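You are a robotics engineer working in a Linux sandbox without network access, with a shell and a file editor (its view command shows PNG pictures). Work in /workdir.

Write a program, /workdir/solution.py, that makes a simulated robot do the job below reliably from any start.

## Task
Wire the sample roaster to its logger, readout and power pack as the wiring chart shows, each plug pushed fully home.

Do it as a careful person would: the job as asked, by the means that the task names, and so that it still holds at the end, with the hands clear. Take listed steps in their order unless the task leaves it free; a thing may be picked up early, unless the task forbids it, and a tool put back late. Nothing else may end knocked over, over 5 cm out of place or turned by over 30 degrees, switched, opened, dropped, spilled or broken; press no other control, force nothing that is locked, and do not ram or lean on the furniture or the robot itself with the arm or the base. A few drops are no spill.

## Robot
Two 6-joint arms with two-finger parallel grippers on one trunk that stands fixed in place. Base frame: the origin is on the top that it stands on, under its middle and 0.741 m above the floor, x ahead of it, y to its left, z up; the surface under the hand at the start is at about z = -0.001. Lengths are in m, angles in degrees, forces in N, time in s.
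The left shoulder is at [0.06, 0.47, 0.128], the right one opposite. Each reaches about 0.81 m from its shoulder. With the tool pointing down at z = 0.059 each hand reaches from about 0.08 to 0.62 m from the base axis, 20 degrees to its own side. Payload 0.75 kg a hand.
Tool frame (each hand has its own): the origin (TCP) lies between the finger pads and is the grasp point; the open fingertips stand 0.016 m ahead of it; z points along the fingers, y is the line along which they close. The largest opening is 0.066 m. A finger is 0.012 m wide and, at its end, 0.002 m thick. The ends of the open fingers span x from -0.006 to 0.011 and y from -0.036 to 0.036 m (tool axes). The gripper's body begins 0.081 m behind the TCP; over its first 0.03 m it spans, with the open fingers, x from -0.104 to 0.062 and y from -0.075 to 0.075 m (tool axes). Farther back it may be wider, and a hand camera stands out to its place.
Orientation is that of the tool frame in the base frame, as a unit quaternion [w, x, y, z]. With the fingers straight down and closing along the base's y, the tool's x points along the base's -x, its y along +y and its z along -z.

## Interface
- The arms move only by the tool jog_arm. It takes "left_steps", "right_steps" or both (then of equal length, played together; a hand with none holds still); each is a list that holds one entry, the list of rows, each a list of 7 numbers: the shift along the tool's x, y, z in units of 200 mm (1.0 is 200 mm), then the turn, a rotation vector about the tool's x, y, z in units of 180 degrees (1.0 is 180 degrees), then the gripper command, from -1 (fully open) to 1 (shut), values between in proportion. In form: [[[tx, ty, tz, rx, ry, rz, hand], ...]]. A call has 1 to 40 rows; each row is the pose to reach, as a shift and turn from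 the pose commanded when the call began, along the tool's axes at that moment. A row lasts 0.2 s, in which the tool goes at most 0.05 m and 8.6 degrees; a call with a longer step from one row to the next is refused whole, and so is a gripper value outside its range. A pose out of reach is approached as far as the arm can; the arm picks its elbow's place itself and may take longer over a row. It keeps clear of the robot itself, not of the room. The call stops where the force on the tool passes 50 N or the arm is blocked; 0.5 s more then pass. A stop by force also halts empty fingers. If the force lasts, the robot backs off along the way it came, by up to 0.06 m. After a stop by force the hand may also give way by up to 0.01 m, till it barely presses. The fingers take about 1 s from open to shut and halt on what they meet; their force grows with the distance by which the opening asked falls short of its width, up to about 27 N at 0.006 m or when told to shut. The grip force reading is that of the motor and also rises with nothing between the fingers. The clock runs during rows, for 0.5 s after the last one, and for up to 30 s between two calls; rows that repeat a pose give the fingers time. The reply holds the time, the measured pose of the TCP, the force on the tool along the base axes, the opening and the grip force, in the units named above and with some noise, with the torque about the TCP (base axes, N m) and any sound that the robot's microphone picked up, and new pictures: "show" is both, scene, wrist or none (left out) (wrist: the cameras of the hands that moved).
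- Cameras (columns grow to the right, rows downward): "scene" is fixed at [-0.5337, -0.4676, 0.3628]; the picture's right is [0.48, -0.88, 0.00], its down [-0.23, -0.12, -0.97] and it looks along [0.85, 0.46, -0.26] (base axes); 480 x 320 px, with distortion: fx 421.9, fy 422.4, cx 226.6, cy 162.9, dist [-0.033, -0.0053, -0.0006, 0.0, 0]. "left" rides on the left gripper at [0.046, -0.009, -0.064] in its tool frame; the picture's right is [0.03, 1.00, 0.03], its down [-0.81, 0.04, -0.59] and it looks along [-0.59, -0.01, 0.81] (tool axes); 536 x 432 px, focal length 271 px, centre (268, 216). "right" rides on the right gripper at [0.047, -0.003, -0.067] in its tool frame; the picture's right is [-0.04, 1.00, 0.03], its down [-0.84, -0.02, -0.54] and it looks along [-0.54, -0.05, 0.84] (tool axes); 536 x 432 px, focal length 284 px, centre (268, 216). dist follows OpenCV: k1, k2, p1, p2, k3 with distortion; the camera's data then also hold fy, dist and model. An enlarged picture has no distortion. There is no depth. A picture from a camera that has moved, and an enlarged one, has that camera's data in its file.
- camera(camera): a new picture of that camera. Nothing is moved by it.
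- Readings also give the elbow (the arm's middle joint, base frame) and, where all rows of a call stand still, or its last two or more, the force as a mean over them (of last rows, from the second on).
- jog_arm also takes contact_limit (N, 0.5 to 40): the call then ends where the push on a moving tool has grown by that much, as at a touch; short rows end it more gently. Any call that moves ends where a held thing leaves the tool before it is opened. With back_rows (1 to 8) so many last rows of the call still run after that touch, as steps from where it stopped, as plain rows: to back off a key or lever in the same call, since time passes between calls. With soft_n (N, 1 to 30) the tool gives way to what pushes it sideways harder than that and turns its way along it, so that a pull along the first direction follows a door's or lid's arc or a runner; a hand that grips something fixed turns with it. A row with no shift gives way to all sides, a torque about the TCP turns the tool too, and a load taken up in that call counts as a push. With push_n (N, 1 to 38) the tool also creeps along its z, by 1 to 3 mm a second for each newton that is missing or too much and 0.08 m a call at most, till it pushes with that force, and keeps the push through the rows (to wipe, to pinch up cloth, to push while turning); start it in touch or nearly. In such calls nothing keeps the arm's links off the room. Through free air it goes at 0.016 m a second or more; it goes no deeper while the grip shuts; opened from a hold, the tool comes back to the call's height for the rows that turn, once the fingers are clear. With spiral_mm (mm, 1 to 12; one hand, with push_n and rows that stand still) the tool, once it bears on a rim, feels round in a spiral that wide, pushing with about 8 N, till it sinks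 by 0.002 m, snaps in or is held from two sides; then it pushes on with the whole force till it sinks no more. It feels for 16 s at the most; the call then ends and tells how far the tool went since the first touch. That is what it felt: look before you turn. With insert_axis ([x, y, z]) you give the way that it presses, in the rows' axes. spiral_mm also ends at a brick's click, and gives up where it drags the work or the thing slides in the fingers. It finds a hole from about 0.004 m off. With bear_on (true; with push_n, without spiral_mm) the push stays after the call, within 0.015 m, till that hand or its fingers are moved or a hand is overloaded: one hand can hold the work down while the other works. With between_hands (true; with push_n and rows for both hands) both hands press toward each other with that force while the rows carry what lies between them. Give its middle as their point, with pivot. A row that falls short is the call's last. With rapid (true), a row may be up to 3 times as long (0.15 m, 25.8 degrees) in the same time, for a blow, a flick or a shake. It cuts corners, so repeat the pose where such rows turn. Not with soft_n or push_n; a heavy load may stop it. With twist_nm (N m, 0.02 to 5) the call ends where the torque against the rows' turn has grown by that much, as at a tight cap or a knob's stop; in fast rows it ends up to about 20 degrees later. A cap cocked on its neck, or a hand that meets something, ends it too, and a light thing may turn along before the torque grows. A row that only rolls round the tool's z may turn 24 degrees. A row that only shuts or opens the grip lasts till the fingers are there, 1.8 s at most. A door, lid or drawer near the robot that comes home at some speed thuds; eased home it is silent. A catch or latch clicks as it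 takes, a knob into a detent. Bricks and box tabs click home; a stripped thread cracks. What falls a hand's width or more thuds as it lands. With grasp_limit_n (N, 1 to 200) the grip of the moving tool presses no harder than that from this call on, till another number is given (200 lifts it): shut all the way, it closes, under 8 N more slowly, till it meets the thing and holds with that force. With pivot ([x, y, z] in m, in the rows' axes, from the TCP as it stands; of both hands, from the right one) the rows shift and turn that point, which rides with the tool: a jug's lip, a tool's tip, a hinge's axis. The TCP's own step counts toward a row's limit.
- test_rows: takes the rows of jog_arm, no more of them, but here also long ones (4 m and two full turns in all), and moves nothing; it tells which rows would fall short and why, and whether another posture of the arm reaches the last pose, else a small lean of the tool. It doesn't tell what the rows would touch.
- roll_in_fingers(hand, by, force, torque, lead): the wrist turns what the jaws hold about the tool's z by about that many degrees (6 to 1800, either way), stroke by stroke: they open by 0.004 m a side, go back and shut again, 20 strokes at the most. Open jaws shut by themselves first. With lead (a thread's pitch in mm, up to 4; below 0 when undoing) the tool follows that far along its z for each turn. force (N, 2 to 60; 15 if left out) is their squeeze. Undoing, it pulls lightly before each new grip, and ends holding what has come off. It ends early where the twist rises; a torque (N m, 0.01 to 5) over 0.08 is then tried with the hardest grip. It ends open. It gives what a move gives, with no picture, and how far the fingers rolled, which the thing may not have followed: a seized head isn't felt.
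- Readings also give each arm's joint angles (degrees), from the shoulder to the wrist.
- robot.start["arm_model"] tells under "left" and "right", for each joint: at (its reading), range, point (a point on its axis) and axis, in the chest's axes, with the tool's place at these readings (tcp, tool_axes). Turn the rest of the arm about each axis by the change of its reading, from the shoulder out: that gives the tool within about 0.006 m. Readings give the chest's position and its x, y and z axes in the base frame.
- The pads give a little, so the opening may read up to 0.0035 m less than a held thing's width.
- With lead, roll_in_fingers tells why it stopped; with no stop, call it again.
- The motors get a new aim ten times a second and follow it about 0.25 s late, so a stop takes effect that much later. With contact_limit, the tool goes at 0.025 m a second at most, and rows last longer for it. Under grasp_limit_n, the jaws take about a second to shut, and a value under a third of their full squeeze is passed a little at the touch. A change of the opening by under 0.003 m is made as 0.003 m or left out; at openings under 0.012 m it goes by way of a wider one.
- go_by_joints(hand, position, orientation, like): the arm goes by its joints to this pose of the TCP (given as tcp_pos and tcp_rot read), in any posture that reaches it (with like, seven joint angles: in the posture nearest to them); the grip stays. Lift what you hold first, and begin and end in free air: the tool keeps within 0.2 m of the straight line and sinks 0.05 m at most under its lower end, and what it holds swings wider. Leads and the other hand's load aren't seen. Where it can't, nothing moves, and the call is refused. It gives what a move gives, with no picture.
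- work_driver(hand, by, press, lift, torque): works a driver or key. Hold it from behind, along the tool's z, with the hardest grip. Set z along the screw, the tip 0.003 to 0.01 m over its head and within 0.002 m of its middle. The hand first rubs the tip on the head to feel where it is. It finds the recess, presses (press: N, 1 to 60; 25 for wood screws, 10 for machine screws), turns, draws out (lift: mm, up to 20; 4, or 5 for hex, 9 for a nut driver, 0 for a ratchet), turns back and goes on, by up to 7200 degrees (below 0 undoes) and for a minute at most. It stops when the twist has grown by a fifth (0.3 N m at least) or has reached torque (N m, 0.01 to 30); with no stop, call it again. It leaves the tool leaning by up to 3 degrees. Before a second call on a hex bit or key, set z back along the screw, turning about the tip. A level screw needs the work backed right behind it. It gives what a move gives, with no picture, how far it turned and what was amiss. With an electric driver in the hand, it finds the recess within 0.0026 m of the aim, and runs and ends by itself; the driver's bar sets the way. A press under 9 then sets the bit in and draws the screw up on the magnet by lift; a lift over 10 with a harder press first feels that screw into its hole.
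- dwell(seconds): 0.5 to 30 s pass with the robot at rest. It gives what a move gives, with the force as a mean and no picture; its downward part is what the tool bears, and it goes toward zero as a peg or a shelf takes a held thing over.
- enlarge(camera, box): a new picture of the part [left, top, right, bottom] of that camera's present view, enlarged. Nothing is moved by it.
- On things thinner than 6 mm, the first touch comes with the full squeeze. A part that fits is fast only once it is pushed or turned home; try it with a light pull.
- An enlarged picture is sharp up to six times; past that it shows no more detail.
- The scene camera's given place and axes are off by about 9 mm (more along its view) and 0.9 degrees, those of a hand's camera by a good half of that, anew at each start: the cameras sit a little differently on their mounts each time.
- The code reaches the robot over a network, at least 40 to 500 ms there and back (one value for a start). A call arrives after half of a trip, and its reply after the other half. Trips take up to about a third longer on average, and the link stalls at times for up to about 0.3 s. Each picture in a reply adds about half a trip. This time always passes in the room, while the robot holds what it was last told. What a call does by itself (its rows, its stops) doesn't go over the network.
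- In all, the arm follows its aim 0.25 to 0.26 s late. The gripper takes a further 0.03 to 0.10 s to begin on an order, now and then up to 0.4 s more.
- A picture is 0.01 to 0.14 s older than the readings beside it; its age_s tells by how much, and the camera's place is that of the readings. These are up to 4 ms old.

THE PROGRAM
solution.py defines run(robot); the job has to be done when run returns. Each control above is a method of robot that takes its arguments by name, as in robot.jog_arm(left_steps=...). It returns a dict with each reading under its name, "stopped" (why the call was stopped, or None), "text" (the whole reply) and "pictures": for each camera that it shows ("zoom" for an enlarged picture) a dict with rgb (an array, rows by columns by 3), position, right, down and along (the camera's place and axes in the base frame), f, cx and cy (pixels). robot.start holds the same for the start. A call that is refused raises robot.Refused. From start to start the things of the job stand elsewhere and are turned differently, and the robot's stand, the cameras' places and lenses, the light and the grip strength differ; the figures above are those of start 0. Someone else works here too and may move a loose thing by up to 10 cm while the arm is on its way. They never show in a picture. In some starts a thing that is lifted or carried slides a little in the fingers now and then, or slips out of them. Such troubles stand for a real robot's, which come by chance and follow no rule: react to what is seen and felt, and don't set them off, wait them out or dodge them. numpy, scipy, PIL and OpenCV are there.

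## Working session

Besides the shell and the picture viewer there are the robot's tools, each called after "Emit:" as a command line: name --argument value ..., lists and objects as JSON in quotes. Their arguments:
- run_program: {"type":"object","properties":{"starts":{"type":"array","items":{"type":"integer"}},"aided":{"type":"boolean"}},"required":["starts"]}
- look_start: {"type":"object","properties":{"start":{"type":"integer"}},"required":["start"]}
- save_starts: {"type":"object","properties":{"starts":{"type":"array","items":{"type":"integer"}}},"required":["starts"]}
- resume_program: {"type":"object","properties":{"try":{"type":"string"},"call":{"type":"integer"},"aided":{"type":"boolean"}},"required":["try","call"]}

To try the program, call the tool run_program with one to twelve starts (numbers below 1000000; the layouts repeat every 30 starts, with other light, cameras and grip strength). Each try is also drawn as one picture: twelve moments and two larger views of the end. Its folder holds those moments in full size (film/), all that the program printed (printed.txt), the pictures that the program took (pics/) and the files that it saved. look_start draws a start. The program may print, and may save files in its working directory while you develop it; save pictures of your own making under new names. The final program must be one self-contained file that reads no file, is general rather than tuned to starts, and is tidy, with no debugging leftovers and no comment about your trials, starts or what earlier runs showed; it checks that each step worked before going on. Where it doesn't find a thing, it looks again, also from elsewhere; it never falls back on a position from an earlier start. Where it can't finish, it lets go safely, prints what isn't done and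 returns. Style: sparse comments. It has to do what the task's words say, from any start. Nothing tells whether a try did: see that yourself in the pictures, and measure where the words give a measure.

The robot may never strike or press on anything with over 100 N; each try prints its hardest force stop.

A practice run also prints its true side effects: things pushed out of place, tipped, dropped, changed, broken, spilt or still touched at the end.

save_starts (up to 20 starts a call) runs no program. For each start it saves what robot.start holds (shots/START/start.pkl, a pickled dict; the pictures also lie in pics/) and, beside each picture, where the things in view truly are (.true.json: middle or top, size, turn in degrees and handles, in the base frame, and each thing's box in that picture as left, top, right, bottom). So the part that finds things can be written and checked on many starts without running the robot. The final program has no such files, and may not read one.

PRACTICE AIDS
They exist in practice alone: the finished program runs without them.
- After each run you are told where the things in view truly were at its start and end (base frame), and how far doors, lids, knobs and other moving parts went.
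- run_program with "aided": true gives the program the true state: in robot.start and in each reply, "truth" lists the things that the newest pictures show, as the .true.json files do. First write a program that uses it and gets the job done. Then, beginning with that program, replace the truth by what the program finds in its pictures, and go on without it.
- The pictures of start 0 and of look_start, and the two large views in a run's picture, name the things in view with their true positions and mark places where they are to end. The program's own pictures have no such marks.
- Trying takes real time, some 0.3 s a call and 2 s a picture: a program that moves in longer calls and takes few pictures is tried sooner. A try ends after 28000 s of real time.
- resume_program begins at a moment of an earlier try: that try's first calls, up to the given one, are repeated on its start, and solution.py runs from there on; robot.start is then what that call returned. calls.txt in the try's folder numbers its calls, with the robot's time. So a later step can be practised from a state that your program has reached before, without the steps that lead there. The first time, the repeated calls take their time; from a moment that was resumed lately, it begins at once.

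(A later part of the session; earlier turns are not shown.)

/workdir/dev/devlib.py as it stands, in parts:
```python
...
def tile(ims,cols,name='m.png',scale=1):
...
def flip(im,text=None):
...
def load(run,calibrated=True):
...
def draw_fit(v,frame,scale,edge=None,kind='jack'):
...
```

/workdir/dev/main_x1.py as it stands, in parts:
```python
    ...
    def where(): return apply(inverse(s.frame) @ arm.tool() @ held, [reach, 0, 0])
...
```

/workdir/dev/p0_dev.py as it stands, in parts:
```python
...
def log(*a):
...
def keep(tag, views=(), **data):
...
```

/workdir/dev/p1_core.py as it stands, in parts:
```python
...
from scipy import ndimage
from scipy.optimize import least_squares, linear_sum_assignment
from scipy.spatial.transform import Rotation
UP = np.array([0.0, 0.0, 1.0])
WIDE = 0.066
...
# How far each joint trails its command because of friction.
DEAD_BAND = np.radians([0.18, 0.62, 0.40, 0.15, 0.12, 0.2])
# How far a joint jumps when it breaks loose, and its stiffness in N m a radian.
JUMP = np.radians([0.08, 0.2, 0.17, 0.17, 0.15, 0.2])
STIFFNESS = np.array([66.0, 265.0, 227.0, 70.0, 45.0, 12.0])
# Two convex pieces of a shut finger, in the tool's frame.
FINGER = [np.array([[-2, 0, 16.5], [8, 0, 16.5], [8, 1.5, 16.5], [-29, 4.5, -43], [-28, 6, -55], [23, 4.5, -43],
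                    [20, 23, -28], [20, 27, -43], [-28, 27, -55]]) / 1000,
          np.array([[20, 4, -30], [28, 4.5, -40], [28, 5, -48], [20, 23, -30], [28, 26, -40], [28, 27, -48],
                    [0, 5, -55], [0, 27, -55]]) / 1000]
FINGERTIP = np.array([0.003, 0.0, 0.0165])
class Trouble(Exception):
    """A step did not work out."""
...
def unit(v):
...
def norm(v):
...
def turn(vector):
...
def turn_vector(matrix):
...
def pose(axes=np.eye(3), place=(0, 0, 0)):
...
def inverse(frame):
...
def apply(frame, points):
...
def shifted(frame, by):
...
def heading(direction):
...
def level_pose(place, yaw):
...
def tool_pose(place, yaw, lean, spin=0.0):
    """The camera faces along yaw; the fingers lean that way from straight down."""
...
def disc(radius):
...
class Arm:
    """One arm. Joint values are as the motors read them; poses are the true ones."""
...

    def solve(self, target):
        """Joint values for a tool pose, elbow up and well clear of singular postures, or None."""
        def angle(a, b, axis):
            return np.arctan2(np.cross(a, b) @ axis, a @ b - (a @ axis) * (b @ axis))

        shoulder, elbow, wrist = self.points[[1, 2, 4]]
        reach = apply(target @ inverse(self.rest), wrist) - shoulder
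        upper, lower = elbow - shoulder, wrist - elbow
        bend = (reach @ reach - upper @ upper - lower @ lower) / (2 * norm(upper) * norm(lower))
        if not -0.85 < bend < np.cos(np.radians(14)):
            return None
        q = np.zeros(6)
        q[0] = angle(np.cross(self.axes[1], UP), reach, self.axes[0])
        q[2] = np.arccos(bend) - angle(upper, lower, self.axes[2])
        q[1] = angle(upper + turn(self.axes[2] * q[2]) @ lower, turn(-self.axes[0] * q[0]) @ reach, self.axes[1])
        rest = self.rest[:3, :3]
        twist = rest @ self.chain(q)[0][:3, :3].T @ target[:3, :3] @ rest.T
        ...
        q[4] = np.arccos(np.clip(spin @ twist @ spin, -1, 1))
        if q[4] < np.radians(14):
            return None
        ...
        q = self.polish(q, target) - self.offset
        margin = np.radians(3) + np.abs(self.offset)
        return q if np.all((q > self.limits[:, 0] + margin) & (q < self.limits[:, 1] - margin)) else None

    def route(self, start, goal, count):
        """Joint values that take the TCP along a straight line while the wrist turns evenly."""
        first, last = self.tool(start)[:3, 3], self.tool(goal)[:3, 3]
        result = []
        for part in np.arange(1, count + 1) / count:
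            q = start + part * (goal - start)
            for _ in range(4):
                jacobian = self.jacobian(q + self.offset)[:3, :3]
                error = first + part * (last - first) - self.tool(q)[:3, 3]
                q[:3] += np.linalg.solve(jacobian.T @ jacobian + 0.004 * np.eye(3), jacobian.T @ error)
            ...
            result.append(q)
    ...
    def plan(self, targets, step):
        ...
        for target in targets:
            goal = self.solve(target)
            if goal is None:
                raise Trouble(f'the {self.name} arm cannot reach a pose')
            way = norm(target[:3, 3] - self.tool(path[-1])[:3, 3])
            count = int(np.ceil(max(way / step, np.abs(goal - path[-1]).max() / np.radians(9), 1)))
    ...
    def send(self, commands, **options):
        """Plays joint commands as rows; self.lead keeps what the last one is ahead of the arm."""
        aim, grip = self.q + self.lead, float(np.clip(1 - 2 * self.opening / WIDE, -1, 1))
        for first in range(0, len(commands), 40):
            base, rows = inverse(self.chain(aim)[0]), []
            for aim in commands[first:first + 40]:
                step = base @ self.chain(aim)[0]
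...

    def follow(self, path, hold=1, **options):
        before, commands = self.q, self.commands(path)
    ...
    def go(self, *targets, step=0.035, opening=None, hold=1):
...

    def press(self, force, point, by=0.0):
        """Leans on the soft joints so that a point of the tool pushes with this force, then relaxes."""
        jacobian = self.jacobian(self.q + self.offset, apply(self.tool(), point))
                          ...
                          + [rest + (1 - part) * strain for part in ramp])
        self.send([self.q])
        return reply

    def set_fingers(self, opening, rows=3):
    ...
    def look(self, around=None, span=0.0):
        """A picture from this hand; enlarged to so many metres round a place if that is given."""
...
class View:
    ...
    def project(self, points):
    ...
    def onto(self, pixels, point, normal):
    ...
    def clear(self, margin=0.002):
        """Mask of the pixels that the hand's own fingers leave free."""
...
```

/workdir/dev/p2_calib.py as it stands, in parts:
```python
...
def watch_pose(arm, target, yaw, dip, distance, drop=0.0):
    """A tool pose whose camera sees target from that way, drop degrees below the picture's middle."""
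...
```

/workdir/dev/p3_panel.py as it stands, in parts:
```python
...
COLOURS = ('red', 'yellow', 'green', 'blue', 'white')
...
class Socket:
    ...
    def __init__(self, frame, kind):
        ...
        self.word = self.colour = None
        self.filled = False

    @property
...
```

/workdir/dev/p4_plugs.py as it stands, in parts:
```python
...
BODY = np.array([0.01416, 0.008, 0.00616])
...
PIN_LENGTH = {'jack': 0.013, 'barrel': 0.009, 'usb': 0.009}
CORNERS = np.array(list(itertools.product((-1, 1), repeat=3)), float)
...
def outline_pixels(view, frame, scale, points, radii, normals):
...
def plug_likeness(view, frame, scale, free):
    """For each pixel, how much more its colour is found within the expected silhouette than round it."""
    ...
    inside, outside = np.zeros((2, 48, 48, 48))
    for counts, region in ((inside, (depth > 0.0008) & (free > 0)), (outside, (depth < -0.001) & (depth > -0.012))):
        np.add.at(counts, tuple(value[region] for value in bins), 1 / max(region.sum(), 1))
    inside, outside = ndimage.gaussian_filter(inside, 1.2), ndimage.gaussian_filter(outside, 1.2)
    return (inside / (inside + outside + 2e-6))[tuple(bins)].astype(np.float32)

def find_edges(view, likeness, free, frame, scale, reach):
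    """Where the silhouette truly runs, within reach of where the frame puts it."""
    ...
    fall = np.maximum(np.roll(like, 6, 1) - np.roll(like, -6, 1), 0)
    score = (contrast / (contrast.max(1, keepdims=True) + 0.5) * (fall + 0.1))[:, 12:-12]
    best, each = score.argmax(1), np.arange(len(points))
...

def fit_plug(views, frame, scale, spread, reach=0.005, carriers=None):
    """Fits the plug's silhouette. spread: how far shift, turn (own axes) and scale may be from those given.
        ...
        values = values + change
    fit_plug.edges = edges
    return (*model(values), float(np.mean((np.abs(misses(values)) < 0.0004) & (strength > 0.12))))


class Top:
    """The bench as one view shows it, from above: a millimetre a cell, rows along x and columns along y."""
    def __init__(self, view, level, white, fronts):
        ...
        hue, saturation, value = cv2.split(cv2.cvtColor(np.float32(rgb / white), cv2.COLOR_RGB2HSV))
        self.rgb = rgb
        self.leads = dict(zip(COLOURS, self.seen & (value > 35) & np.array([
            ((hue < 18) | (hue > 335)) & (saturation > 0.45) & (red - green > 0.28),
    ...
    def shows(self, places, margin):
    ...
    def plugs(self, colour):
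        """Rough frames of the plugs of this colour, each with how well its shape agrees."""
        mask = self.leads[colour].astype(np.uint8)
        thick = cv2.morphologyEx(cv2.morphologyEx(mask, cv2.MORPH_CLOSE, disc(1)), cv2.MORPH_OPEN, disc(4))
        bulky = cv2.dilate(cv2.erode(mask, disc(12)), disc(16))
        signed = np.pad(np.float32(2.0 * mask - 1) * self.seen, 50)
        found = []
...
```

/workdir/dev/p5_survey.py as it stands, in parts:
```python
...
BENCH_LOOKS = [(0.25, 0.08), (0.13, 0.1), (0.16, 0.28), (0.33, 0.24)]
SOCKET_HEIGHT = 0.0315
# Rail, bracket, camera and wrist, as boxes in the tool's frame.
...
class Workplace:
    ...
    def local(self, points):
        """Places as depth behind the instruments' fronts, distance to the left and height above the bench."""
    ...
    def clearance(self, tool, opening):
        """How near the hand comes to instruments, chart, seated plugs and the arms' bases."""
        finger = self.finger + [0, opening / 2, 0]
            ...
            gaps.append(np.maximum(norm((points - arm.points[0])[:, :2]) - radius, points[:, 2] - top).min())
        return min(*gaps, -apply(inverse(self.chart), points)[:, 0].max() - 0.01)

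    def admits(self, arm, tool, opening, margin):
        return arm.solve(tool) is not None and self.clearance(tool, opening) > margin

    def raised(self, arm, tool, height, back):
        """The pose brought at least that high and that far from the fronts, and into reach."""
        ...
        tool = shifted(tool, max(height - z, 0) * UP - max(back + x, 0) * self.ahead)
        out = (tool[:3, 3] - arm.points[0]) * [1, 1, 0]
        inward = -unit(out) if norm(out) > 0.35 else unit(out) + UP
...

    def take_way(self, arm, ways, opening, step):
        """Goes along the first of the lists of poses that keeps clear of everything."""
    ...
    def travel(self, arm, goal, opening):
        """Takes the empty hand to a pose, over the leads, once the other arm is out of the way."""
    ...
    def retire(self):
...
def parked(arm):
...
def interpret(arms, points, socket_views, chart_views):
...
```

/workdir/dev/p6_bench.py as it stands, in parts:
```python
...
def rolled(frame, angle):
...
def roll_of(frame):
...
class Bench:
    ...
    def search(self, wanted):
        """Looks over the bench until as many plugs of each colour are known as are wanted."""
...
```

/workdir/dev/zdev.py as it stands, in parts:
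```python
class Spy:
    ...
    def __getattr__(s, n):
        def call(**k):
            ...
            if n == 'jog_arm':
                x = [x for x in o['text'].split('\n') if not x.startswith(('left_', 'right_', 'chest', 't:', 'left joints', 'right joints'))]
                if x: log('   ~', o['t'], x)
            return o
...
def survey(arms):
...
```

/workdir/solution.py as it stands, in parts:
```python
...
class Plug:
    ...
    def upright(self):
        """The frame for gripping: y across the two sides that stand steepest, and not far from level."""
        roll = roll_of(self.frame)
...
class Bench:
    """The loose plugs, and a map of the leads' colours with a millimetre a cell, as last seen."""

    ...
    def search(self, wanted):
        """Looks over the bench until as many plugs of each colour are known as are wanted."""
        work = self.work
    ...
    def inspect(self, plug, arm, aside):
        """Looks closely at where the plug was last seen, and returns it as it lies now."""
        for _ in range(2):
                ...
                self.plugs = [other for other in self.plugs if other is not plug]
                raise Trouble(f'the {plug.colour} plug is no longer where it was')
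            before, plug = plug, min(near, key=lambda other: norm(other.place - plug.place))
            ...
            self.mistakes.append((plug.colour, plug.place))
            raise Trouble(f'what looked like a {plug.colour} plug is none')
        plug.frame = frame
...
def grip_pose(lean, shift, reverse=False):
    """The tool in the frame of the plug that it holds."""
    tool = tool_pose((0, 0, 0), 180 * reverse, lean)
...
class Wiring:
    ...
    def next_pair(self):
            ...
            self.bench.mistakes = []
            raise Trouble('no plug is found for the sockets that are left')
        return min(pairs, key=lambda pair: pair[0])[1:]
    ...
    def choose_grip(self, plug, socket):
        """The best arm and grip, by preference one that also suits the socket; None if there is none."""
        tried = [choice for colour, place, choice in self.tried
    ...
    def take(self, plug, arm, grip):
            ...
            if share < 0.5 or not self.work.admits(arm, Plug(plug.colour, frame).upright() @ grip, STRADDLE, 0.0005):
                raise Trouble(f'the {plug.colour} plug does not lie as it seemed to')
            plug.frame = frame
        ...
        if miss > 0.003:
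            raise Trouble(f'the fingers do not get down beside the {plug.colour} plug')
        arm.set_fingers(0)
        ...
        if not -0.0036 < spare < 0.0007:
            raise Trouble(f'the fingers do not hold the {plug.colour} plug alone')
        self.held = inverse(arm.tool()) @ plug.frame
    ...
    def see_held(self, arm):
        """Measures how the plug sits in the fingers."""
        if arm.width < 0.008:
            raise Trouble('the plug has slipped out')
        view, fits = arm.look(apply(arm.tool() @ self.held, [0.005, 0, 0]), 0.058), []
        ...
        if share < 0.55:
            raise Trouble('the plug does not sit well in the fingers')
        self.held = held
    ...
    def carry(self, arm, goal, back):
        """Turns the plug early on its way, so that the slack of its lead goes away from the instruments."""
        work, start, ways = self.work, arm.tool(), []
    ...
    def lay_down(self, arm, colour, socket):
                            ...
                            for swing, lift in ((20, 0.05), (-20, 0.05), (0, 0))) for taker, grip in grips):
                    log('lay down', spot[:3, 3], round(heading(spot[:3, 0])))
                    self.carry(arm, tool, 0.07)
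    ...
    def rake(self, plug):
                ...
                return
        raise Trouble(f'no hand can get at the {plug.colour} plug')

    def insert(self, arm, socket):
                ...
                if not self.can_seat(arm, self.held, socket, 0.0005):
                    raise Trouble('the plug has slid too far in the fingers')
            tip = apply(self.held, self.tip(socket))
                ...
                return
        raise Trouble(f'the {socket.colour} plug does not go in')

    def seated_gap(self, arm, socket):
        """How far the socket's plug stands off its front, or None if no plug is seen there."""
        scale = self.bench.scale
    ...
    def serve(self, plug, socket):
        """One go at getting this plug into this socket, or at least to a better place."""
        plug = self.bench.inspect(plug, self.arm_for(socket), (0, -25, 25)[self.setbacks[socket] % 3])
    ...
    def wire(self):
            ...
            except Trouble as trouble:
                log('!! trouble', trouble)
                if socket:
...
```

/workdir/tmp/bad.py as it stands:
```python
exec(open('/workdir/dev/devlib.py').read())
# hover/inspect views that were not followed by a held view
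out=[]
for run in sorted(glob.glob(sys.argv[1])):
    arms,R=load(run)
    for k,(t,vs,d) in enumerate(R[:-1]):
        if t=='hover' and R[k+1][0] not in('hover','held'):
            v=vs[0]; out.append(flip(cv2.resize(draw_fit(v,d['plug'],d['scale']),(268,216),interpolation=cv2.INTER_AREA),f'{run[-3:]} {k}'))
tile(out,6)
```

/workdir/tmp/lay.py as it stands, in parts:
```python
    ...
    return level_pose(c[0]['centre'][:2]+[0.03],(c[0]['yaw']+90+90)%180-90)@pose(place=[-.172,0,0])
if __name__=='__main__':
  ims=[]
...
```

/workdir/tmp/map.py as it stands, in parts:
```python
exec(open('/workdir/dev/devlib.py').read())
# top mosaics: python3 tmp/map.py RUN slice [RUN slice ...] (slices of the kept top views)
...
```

View /workdir/tmp/m.png

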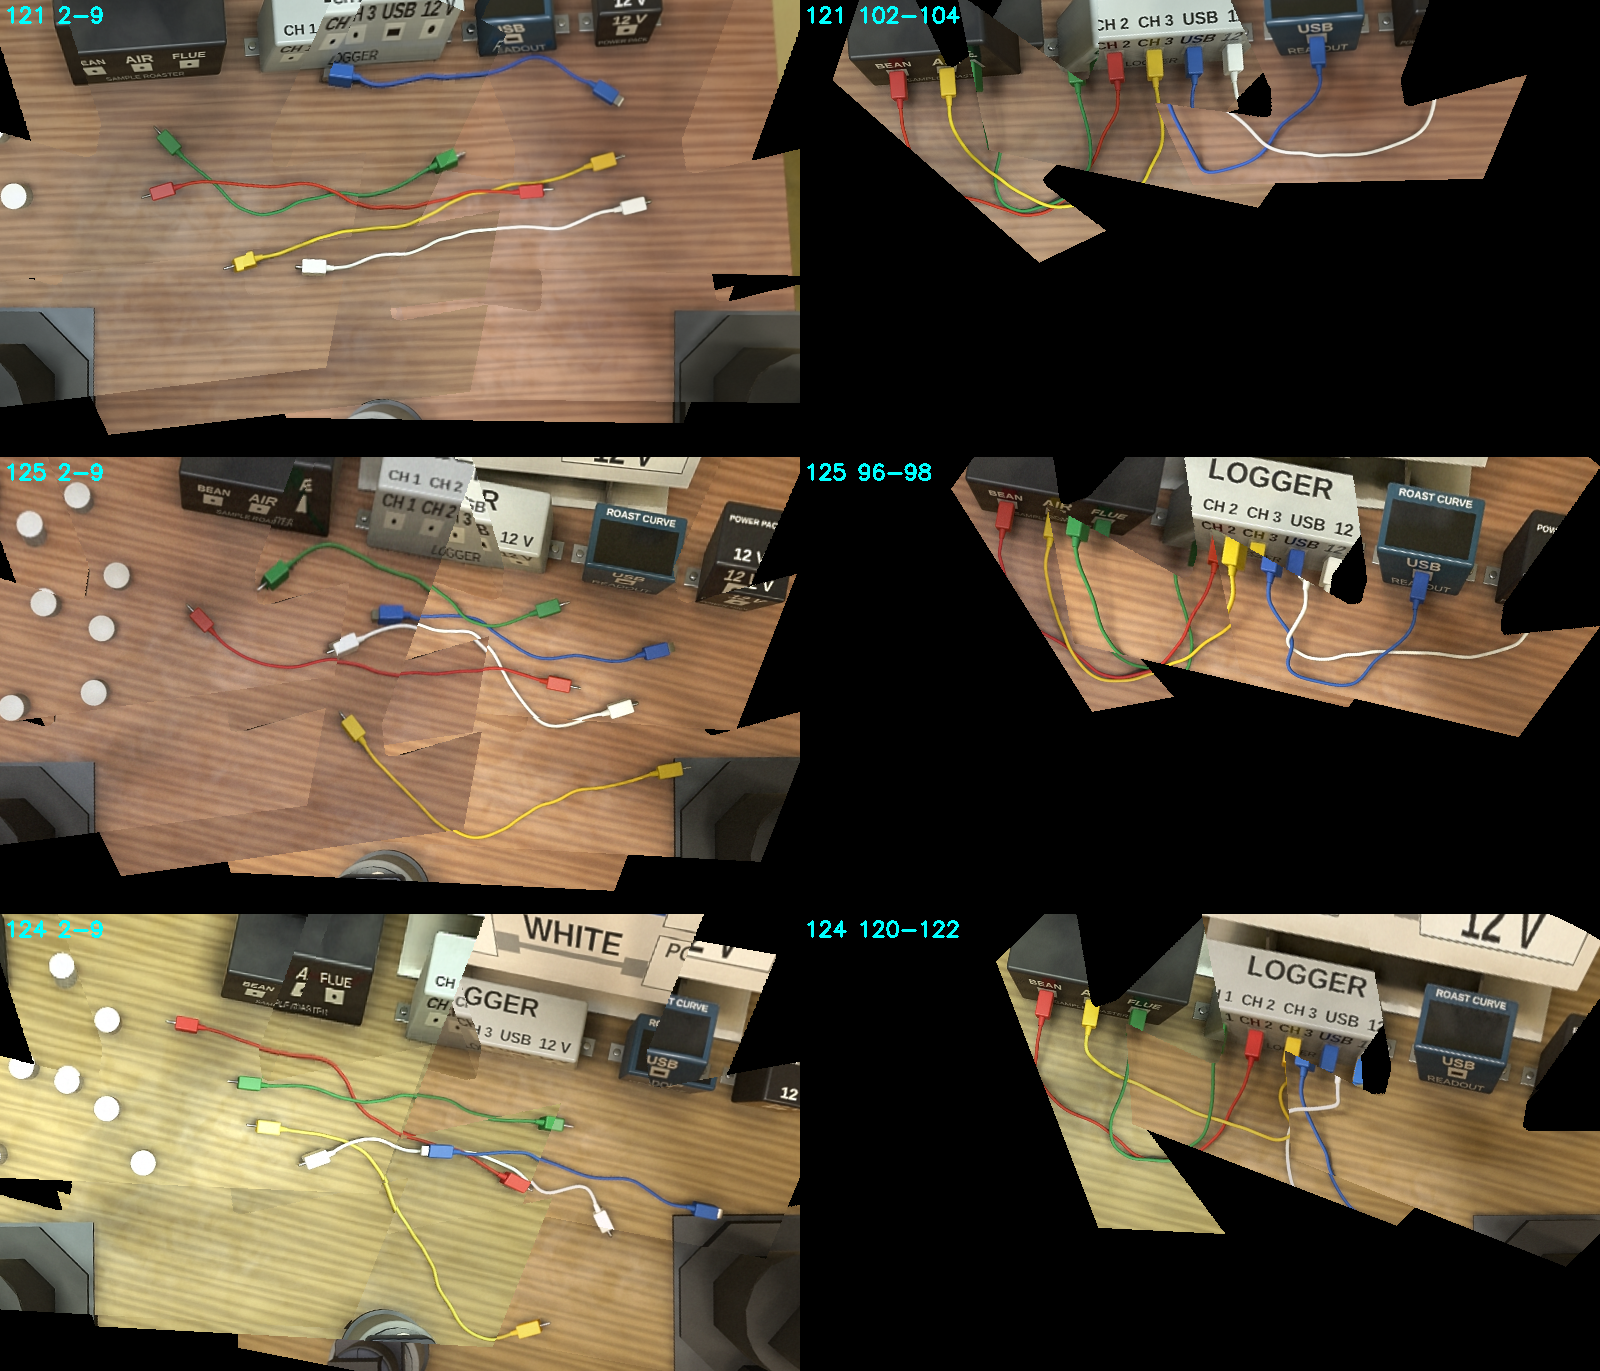

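```bash
cd /workdir && cat > tmp/ins.py <<'EOF'
import glob,re,sys,collections
import numpy as np
rows=collections.defaultdict(list)
for f in sorted(glob.glob(sys.argv[1]+'/log.txt')):
    cur=None;snap=False
    for l in open(f):
        if '== next' in l: cur=l.split()[-2:]
        if 'snap' in l: snap=True
        m=re.search(r'(press (\d+)|advance) \[(.*)\]',l)
        if m:
            v=np.array(m[3].split(),float)
            if m[2]: rows[(f[-11:-8],*cur)].append(f"{m[2]}N:{last[0]:.1f}/{np.hypot(*last[1:]):.1f}>{v[0]:.1f}/{np.hypot(*v[1:]):.1f}"+'*'*snap)
            last=v;snap=False
for k,v in rows.items():
    if k[1] in sys.argv[2]: print(*k,' '.join(v[:24]))
EOF
python3 tmp/ins.py 'runs/014*' blue,white
```

```text
120 blue 6 5N:1.9/0.7>4.0/0.3 18N:4.0/0.3>9.9/0.4*
120 blue 8 5N:2.3/0.5>3.4/0.2 18N:3.4/0.2>9.5/0.0*
120 white 7 5N:1.0/0.9>1.5/1.4 5N:0.7/0.7>1.6/1.1 5N:0.6/2.0>0.6/2.2 5N:1.1/0.9>2.2/0.5 5N:0.6/2.3>0.7/2.4 5N:0.8/0.8>2.7/0.2 5N:0.7/2.2>0.8/2.2 5N:0.6/1.7>1.0/1.0 5N:0.7/1.6>0.9/1.6 5N:0.5/1.9>0.4/2.0 5N:0.3/2.3>0.2/2.1 5N:0.6/0.9>1.5/1.0 5N:0.3/1.3>1.2/1.0 5N:0.1/1.5>1.4/1.2 5N:-0.1/2.3>-0.2/2.0 5N:1.0/0.8>1.9/0.4 5N:1.1/0.1>2.6/0.3 5N:0.6/1.3>2.5/0.5 5N:1.0/1.6>1.1/1.7 5N:1.2/0.6>1.6/0.7 5N:1.0/1.8>1.3/1.7 5N:0.7/0.9>2.2/0.7 5N:0.6/2.7>0.4/2.8 5N:0.5/2.4>0.2/1.5
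121 blue 6 5N:1.4/1.6>1.9/1.4 5N:1.6/0.8>4.9/0.3 18N:4.9/0.3>10.4/0.4*
121 blue 8 5N:2.0/1.1>4.0/0.6 18N:4.0/0.6>10.6/0.2*
121 white 9 5N:2.3/0.7>4.4/0.3 18N:4.4/0.3>9.5/0.4*
121 white 7 5N:2.3/1.0>4.9/0.5 18N:4.9/0.5>10.6/0.3*
123 blue 8 5N:2.2/0.9>5.3/0.2 18N:5.3/0.2>9.5/0.5*
124 blue 6 5N:2.1/0.3>4.3/0.4 18N:4.3/0.4>9.2/0.2*
124 white 7 5N:1.9/0.6>3.9/0.2 18N:3.9/0.2>8.9/0.3*
125 blue 8 5N:2.6/1.5>3.0/1.5 18N:3.0/1.5>6.9/0.3 28N:6.9/0.3>7.6/0.4 36N:7.6/0.4>11.0/0.5*
125 blue 6 5N:1.9/1.0>3.6/0.9 18N:3.6/0.9>7.3/0.7 28N:7.3/0.7>7.5/0.6 36N:7.5/0.6>10.5/0.6*
125 white 7 5N:2.0/1.6>2.1/1.4 5N:1.5/0.9>3.9/0.6 18N:3.9/0.6>9.1/0.3*
125 white 9 5N:2.7/1.1>4.9/0.2 18N:4.9/0.2>10.2/0.4*
128 blue 6 5N:0.7/1.0>1.6/0.3 5N:0.1/2.0>0.5/1.1 5N:0.0/1.5>0.1/1.5 5N:0.5/1.9>0.6/1.7 5N:0.3/1.4>0.3/1.3 5N:-0.1/1.4>-0.3/1.3 5N:-0.2/1.6>0.1/1.3 5N:-0.2/1.1>0.2/1.0 5N:0.1/2.0>-0.0/1.6 5N:-0.3/2.1>-0.7/3.6 5N:0.4/1.7>0.2/1.1 5N:1.3/0.7>1.7/0.3 5N:0.4/1.4>0.4/1.4 5N:0.7/0.8>2.1/0.9 5N:1.0/0.8>0.6/1.0 5N:0.2/1.7>0.4/1.4 5N:0.3/1.4>0.3/1.4 5N:0.5/1.9>0.3/2.2 5N:-0.1/1.6>-0.0/1.3 5N:-0.1/1.8>0.3/1.3 5N:-0.0/1.7>0.1/1.3 5N:0.0/1.8>0.0/1.7 5N:-0.5/2.9>-0.6/4.3 5N:0.3/1.7>0.1/3.3
128 blue 8 5N:-0.1/1.3>-0.5/1.7 5N:1.7/0.6>3.9/0.7 18N:3.9/0.7>4.1/0.7 28N:4.1/0.7>5.2/0.6 36N:5.2/0.6>8.4/0.8*
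128 white 7 5N:-0.1/1.1>2.2/0.6 5N:-1.4/2.1>-1.8/2.3 5N:-0.7/1.5>-1.1/1.4 5N:-0.7/1.6>1.5/0.9
128 white 9 5N:-1.0/0.9>-1.0/0.8 5N:0.2/0.2>5.4/0.8 18N:5.4/0.8>6.6/0.8*
```

```bash
cd /workdir
cat > tmp/wf.py <<'EOF'
exec(open('/workdir/dev/devlib.py').read())
cases=[]
for run in sorted(glob.glob('/workdir/runs/014*')):
    arms,R=load(run); n={}
    for k,(t,vs,d) in enumerate(R):
        if t not in('inspect','hover','seated','held'): continue
        v=vs[0]; tr=[x for x in v.truth if 'plug' in x['name']]
        if not tr: continue
        x=min(tr,key=lambda x:norm(np.array(x['centre'])-d['plug'][:3,3]))
        if norm(np.array(x['centre'])-d['plug'][:3,3])>.02 or abs(x['tilt']-90)>4: continue
        col=x['name'].split()[0]; key=(t,col=='white'); n[key]=n.get(key,0)+1
        if n[key]>(5 if col=='white' else 2): continue
        cases.append((run[-3:],k,t,col,v,d))
rng=np.random.default_rng(0); jit=rng.normal(size=(len(cases),3))
def test(show=False):
    res={};ims=[]
    for (st,k,t,col,v,d),j in zip(cases,jit):
        if t=='inspect':
            f=d['first']
            if f[:3,0]@d['plug'][:3,0]<0: f=f@level_pose((0,0,0),180)
            sp=np.array([0.004,0.004,0.0015,0.1,0.1,0.12,0.01])
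        elif t=='seated': f=d['plug']@pose(place=[-0.002 if col=='white' else 0,0,0]);f=rolled(f,-roll_of(f));sp=np.array([0.004,1e-4,1e-4,0.15,0.01,0.01,0.01])
        else:
            f=d['first'];f=rolled(f,-roll_of(f)); sp=np.array([0.003,0.003,0.002,0.1,0.1,0.06,0.003])
        fr,sc,sh=fit_plug([v],f,d['scale'],sp)
        res.setdefault((t,col=='white'),[]).append(sh)
        if show and sh<.8: ims.append(flip(cv2.resize(draw_fit(v,fr,sc),(268,216),interpolation=cv2.INTER_AREA),f'{st} {k} {sh:.2f}'))
    print(' '.join(f"{t[:3]}{'W' if w else ''}:{np.mean(s):.2f}/{np.min(s):.2f}" for (t,w),s in sorted(res.items())),flush=True)
    if show: tile(ims,6)
src=open('/workdir/dev/p4_plugs.py').read()
def variant(*pairs,show=False):
    s=src
    for a,b in pairs: assert a in s,a; s=s.replace(a,b)
    exec(s,globals()); test(show)
if __name__=='__main__' and len(sys.argv)==1:
    print(len(cases)); variant()
    A=("(inside, 1.2), ndimage.gaussian_filter(outside, 1.2)","(inside, 1.2), ndimage.gaussian_filter(outside, 0.6)")
    B=("contrast / (contrast.max(1, keepdims=True) + 0.5) *","np.sqrt(contrast / (contrast.max(1, keepdims=True) + 0.5)) *")
    C=("(depth < -0.001)","(depth < -0.002)")
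    D=("inside / (inside + outside + 2e-6)","inside / (inside + 0.3 * outside + 1e-6)")
    for v in ([A],[B],[C],[D],[A,C],[A,B,C],[A,C,D],[A,B,C,D]): variant(*v)
EOF
time python3 tmp/wf.py
```

```text
108
hel:0.98/0.90 helW:0.99/0.95 hov:0.98/0.95 hovW:0.92/0.65 ins:0.98/0.91 insW:0.89/0.67 sea:1.00/1.00 seaW:0.81/0.64
hel:0.98/0.91 helW:0.99/0.96 hov:0.98/0.96 hovW:0.91/0.64 ins:0.97/0.90 insW:0.93/0.67 sea:1.00/1.00 seaW:0.94/0.74
hel:1.00/0.99 helW:0.98/0.93 hov:0.97/0.88 hovW:0.92/0.68 ins:0.97/0.91 insW:0.89/0.66 sea:1.00/1.00 seaW:0.83/0.66
hel:0.97/0.90 helW:0.99/0.95 hov:0.97/0.90 hovW:0.90/0.65 ins:0.98/0.91 insW:0.89/0.67 sea:1.00/1.00 seaW:0.81/0.64
hel:0.99/0.95 helW:0.99/0.96 hov:0.97/0.93 hovW:0.91/0.64 ins:0.97/0.88 insW:0.93/0.77 sea:1.00/0.99 seaW:0.82/0.65
hel:0.98/0.91 helW:1.00/0.97 hov:0.97/0.94 hovW:0.90/0.64 ins:0.97/0.89 insW:0.92/0.67 sea:1.00/1.00 seaW:0.84/0.66
hel:0.99/0.96 helW:0.99/0.96 hov:0.96/0.72 hovW:0.91/0.67 ins:0.96/0.88 insW:0.93/0.66 sea:1.00/1.00 seaW:0.86/0.67
hel:0.98/0.95 helW:0.99/0.95 hov:0.96/0.83 hovW:0.91/0.67 ins:0.96/0.84 insW:0.92/0.67 sea:1.00/0.98 seaW:0.83/0.64
hel:0.98/0.93 helW:0.99/0.96 hov:0.95/0.69 hovW:0.90/0.66 ins:0.94/0.82 insW:0.92/0.66 sea:1.00/1.00 seaW:0.84/0.66
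real	0m52.152s
user	0m52.570s
sys	0m0.738s
```

```bash
cd /workdir && cat > tmp/wf2.py <<'EOF'
import sys; sys.argv.append('x')
exec(open('/workdir/tmp/wf.py').read())
A=("(inside, 1.2), ndimage.gaussian_filter(outside, 1.2)","(inside, 1.2), ndimage.gaussian_filter(outside, 0.6)")
A2=("(inside, 1.2), ndimage.gaussian_filter(outside, 1.2)","(inside, 0.7), ndimage.gaussian_filter(outside, 0.6)")
A3=("(inside, 1.2), ndimage.gaussian_filter(outside, 1.2)","(inside, (0.8,0.8,2.5)), ndimage.gaussian_filter(outside, 0.6)")
D=("inside / (inside + outside + 2e-6)","inside / (inside + 0.5 * outside + 1e-6)")
C=("(depth < -0.001)","(depth < -0.0005)")
for v in ([A,D],[A2],[A2,D],[A3],[A3,D],[A,C,D]): variant(*v)
variant(A,show=True)
EOF
python3 tmp/wf2.py
```

```text
hel:0.98/0.94 helW:0.99/0.97 hov:0.98/0.96 hovW:0.91/0.64 ins:0.97/0.88 insW:0.91/0.67 sea:1.00/0.99 seaW:0.83/0.65
hel:0.98/0.93 helW:0.98/0.94 hov:0.97/0.93 hovW:0.92/0.64 ins:0.97/0.90 insW:0.92/0.67 sea:1.00/1.00 seaW:0.84/0.67
hel:0.99/0.97 helW:0.99/0.96 hov:0.97/0.87 hovW:0.92/0.66 ins:0.96/0.88 insW:0.92/0.67 sea:1.00/1.00 seaW:0.83/0.64
hel:0.98/0.95 helW:0.99/0.95 hov:0.98/0.96 hovW:0.91/0.57 ins:0.97/0.90 insW:0.93/0.81 sea:1.00/0.99 seaW:0.83/0.66
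hel:0.98/0.95 helW:0.99/0.95 hov:0.97/0.94 hovW:0.93/0.65 ins:0.96/0.87 insW:0.92/0.78 sea:1.00/0.99 seaW:0.83/0.66
hel:0.99/0.95 helW:0.99/0.96 hov:0.98/0.96 hovW:0.92/0.63 ins:0.96/0.87 insW:0.92/0.67 sea:1.00/1.00 seaW:0.85/0.66
hel:0.98/0.91 helW:0.99/0.96 hov:0.98/0.96 hovW:0.91/0.64 ins:0.97/0.90 insW:0.93/0.67 sea:1.00/1.00 seaW:0.94/0.74
```

View /workdir/tmp/m.png

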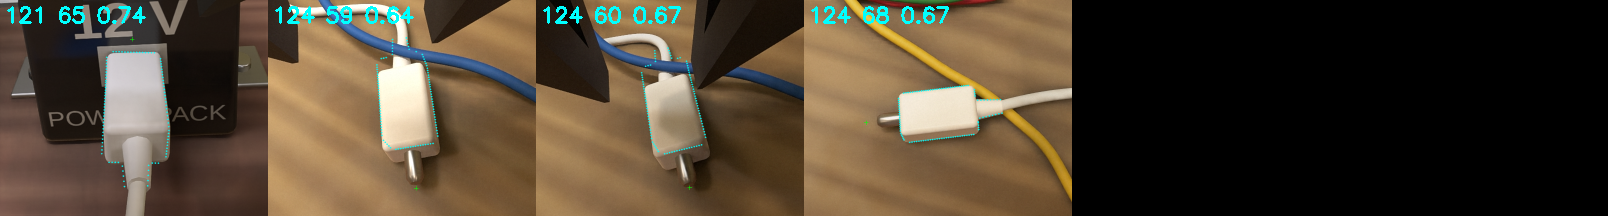

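```bash
cd /workdir && mkdir -p old && cp -r dev old/dev_v1 && python3 - <<'EOF'
import re
def sub(path,*pairs):
    s=open(path).read()
    for a,b in pairs:
        assert s.count(a)==1,(path,a,s.count(a)); s=s.replace(a,b)
    open(path,'w').write(s)
def between(path,a,b,new):
    s=open(path).read(); i=s.index(a); j=s.index(b,i); open(path,'w').write(s[:i]+new+s[j:])
open('tmp/ed.py','w').write('''def sub(path,*pairs):
    s=open(path).read()
    for a,b in pairs:
        assert s.count(a)==1,(path,a,s.count(a)); s=s.replace(a,b)
    open(path,'w').write(s)
def between(path,a,b,new):
    s=open(path).read(); i=s.index(a); j=s.index(b,i) if b else len(s); open(path,'w').write(s[:i]+new+s[j:])
''')
p='dev/p1_core.py'
sub(p,("least_squares, linear","linear"),
("[0.18, 0.62, 0.40, 0.15, 0.12, 0.2]","[0.23, 0.66, 0.3, 0.1, 0.1, 0.12]"),
("""# How far a joint jumps when it breaks loose, and its stiffness in N m a radian.
JUMP = np.radians([0.08, 0.2, 0.17, 0.17, 0.15, 0.2])
""","# Each joint's stiffness in N m a radian.\n"),
('''    def solve(self, target):
        """Joint values for a tool pose, elbow up and well clear of singular postures, or None."""''',
'''    def solve(self, target, reserve=0):
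        """Joint values for a tool pose, elbow up and so many degrees short of awkward postures, or None."""'''),
("if not -0.85 < bend < np.cos(np.radians(14)):","if not 7 + 2 * reserve < np.degrees(np.arccos(np.clip(bend, -1, 1))) < 152 - reserve:"),
("q[4] < np.radians(14)","q[4] < np.radians(9 + reserve)"),
("np.radians(3) + np.abs","np.radians(1 + reserve) + np.abs"),
('''        """Joint values that take the TCP along a straight line while the wrist turns evenly."""
        first, last = self.tool(start)[:3, 3], self.tool(goal)[:3, 3]
''','''        """Joint values that take the TCP along a line that bows round the arm's base; the wrist turns evenly."""
        first, last = (self.tool(q)[:3, 3] - self.points[0] for q in (start, goal))
'''),
('''            q = start + part * (goal - start)
''','''            q, place = start + part * (goal - start), first + part * (last - first)
            radius = min(np.interp(part, [0, 1], [norm(first[:2]), norm(last[:2])]), 0.3)
            place[:2] *= max(radius / norm(place[:2]), 1)
'''),
("error = first + part * (last - first) - self.tool(q)[:3, 3]","error = self.points[0] + place - self.tool(q)[:3, 3]"),
("range(0, len(commands), 40)","range(0, len(commands), 25)"),("first + 40]","first + 25]"),
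('''            goal = self.solve(target)
            if goal is None:
                raise Trouble(f'the {self.name} arm cannot reach a pose')
''','''            goal = self.posture(target)
'''),
('''    def route(self''','''    def posture(self, target):
        q = self.solve(target)
        if q is None:
            raise Trouble(f'the {self.name} arm cannot reach a pose')
        return q

    def route(self'''))
between(p,"    def follow(self","    def press(self",'''    def go(self, *targets, step=0.035):
        before, path = self.q, self.plan(targets, step)
        commands = self.commands(path)
        stopped = self.send(commands + commands[-1:])['stopped']
        if stopped or norm(self.tool()[:3, 3] - targets[-1][:3, 3]) > 0.025:
            raise Trouble(f'the {self.name} arm did not get where it was sent')
        # A joint that has moved trails by its dead band; the rest of the lead is sag.
        trust = 0.7 * np.clip(np.abs(self.q - before) / np.radians(2), 0, 1)
        self.lead += trust * (np.sign(commands[-1] - path[-1]) * DEAD_BAND - self.lead)
        self.lead = np.clip(self.lead, -DEAD_BAND - 0.008, DEAD_BAND + 0.008)

    def run_up(self, target, way, trust=0.0):
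        """Comes to target along way, each joint from one side, so that the joints trail alike every time.

        trust: the part of the miss that the next run makes up for.
        """
        goal = self.posture(target)
        back = self.posture(shifted(target, -way)) - goal
        lead = -np.sign(back) * DEAD_BAND
        extra = np.sign(back) * np.maximum(3.5 * DEAD_BAND - np.abs(back), 0)
        shares = ((0.5, 0.3), (1, 1), (1, 1), (0.75, 0.4), (0.5, 0), (0.25, 0), (0, 0), (0, 0))
        commands = [goal + lead + a * back + b * extra for a, b in shares]
        commands[0] = (self.q + self.lead + commands[1]) / 2
        if self.send(commands)['stopped']:
            raise Trouble(f'the {self.name} hand has met something')
        self.lead += trust * (lead - self.lead)

''')
sub(p,("""        shares = ((0.5, 0.3), (1, 1), (1, 1),""","""        shares = ((1, 1), (1, 1),"""),
("""        commands[0] = (self.q + self.lead + commands[1]) / 2
        if self.send(commands)['stopped']:""","""        if self.send([(self.q + self.lead + commands[0]) / 2] + commands)['stopped']:"""),
('''with this force, then relaxes."""''','''with this force. True if a plug snaps in."""'''),
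("""        self.send([self.q])
        return reply
""","""        return 'snap' in reply['text'] + self.send([self.q])['text']
"""),("point, by=0.0)","point, by)"))

p='dev/p4_plugs.py'
sub(p,("(inside, 1.2), ndimage.gaussian_filter(outside, 1.2)","(inside, (1, 1, 1.8)), ndimage.gaussian_filter(outside, 0.6)"),
("    fit_plug.edges = edges\n",""))
between(p,"def fit_plug(","class Top",'''def fit_outline(views, frame, variant, scale, spread, reach):
    frees = [view.clear(0) for view in views]

    def model(values):
        change = values * spread
        return frame @ pose(turn(change[3:6]), change[:3]) @ variant, scale + change[6]

    def misses(values):
        trial = model(values)
        return np.concatenate([((outline_pixels(view, *trial, *edge[:3]) - edge[3]) * edge[2]).sum(1) / edge[5]
                               for view, edge in zip(views, edges)])

    values = np.zeros(7)
    for count, part in enumerate((1, 1, 0.6, 0.4, 0.2, 0.1)):
        if count % 2 == 0:
            likes = [plug_likeness(view, *model(values), free) for view, free in zip(views, frees)]
        within = max(reach * part, 0.0008)
        edges = [find_edges(*each, *model(values), within) for each in zip(views, likes, frees)]
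        strength = np.concatenate([edge[4] for edge in edges])
        if len(strength) < 15:
            return frame, scale, 0.0
        miss, change = misses(values), np.zeros(7)
        slope = np.array([(misses(values + 1e-3 * axis) - miss) / 1e-3 for axis in np.eye(7)]).T
        for tolerance in within * np.array([1, 0.6, 0.4, 0.3, 0.3, 0.3]):
            weight = np.minimum(strength, 0.5) / (1 + ((miss + slope @ change) / tolerance) ** 2) / (0.4 * within) ** 2
            change = -np.linalg.solve(slope.T * weight @ slope + np.eye(7), slope.T @ (weight * miss) + values)
        values = values + change
    return (*model(values), float(np.mean((np.abs(misses(values)) < 0.0004) & (strength > 0.12))))


def fit_plug(views, frame, scale, spread, variants, reach=0.005):
    """Fits the plug's silhouette. Returns its frame, its scale and the share of the silhouette that fits.

    spread: how far shift, turn and scale may be off. variants: other shifts and turns to begin from.
    """
    best = frame, scale, -1
    for variant in [np.zeros(6), *variants]:
        fit = fit_outline(views, frame, pose(turn(variant[3:]), variant[:3]), scale, np.array(spread), reach)
        if fit[2] > best[2] + 0.06:
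            best = fit
        if best[2] > 0.88:
            break
    return best


def either_way(**amounts):
    """Variants for fit_plug that differ from its frame in one respect each."""
    axes = dict(zip(('x', 'y', 'z', 'roll', 'pitch', 'yaw'), np.eye(6)))
    return [sign * amount * axes[name] for name, amount in amounts.items() for sign in (1, -1)]


''')
sub(p,("""        mask = self.leads[colour].astype(np.uint8)
""","""        mask = self.leads[colour].astype(np.uint8)
        others = np.any([self.leads[other] for other in COLOURS if other != colour], axis=0).astype(np.uint8)
        mask |= cv2.morphologyEx(mask, cv2.MORPH_CLOSE, disc(4)) & cv2.dilate(others, disc(1))
"""),("        self.rgb = rgb\n",""))

p='dev/p5_survey.py'
sub(p,("SOCKET_HEIGHT = 0.0315","SOCKET_HEIGHT = 0.0327"),
("seated plugs and the arms' bases.","seated plugs, the mast and the arms' bases."),
("""        return min(*gaps, -apply""","""        x, y, z = points.T
        gaps.append((np.hypot(x + 0.3 * np.maximum(z - 0.08, 0), y) - np.interp(z, [0.06, 0.12], [0.06, 0.035])).min())
        return min(*gaps, -apply"""),
("""opening, margin):
        return arm.solve(tool) is not None""","""opening, margin, reserve=4):
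        return arm.solve(tool, reserve) is not None"""))
between(p,"        out = (tool[:3, 3]","    def take_way",'''        out = unit((tool[:3, 3] - arm.points[0]) * [1, 1, 0])
        for length, way in itertools.product(np.arange(0, 0.11, 0.01), (out, -out, unit(out + UP), UP)):
            if self.admits(arm, shifted(tool, length * way), arm.width, 0.012, 2):
                return shifted(tool, length * way)
        return tool

''')
EOF
cat > dev/p6_bench.py <<'EOF'


# ---------------------------------------------------------------- what lies on the bench

CORD_RADIUS = 0.0022


def rolled(frame, angle):
    return frame @ pose(turn([angle, 0, 0]))


def patch(rear, front, right, left, step=0.001):
    x, y = np.mgrid[rear:front + step / 2:step, right:left + step / 2:step].reshape(2, -1)
    return np.c_[x, y, np.zeros_like(x)]


class Plug:
    def __init__(self, colour, frame):
        self.colour, self.frame = colour, frame

    @property
    def place(self):
        return self.frame[:3, 3]

    def upright(self):
        """The frame for gripping: y across the two sides that stand steepest, and not far from level."""
        roll = np.arctan2(self.frame[2, 1], self.frame[2, 2])
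        return rolled(self.frame, np.clip((roll + np.pi / 4) % (np.pi / 2) - np.pi / 4, -0.2, 0.2) - roll)


class Bench:
    """The loose plugs, and a map of the leads' colours with a millimetre a cell, as last seen."""

    CORNER = np.array([-0.6, -1.0])

    def __init__(self, work, views):
        self.work, self.plugs, self.mistakes, self.scales = work, [], [], []
        self.marks = np.zeros((1800, 2000), np.uint8)
        self.lost_at = {}
        for view in views:
            self.note(view)

    @property
    def scale(self):
        return np.median(self.scales or [1.015])

    def marks_at(self, places, colour):
        """Which of the places the lead of this colour takes up, and which the other leads."""
        cells = np.round((places[..., :2] - self.CORNER) * 1000).astype(int)
        marks = self.marks[cells[..., 0], cells[..., 1]]
        own = marks == COLOURS.index(colour) + 1
        return own, (marks > 0) & ~own

    def clutter(self, frame, area, colour):
        return self.marks_at(apply(frame, area), colour)[1].mean()

    def loose(self, colour):
        return [plug for plug in self.plugs if plug.colour == colour]

    def trace(self, plug, length):
        """Frames 5 mm apart along the plug's cord, with x toward the plug."""
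        line = patch(-0.014, -0.002, -0.001, 0.001)
        flanks = np.r_[line + [0, 0.007, 0], line - [0, 0.007, 0]]
        frames = [level_pose(apply(plug.frame, [-0.017, 0, 0]), heading(plug.frame[:3, 0]))]
        sure = 0
        while len(frames) * 0.005 <= length and len(frames) < sure + 5:
            trials = []
            for bend in (0, -7, 7, -15, 15, -25, 25, -38, 38):
                frame = frames[-1] @ level_pose((0, 0, 0), bend)
                on, beside = (self.marks_at(apply(frame, area), plug.colour)[0].mean() for area in (line, flanks))
                trials.append((on - beside - abs(bend) / 200, frame))
            merit, frame = max(trials, key=lambda trial: trial[0])
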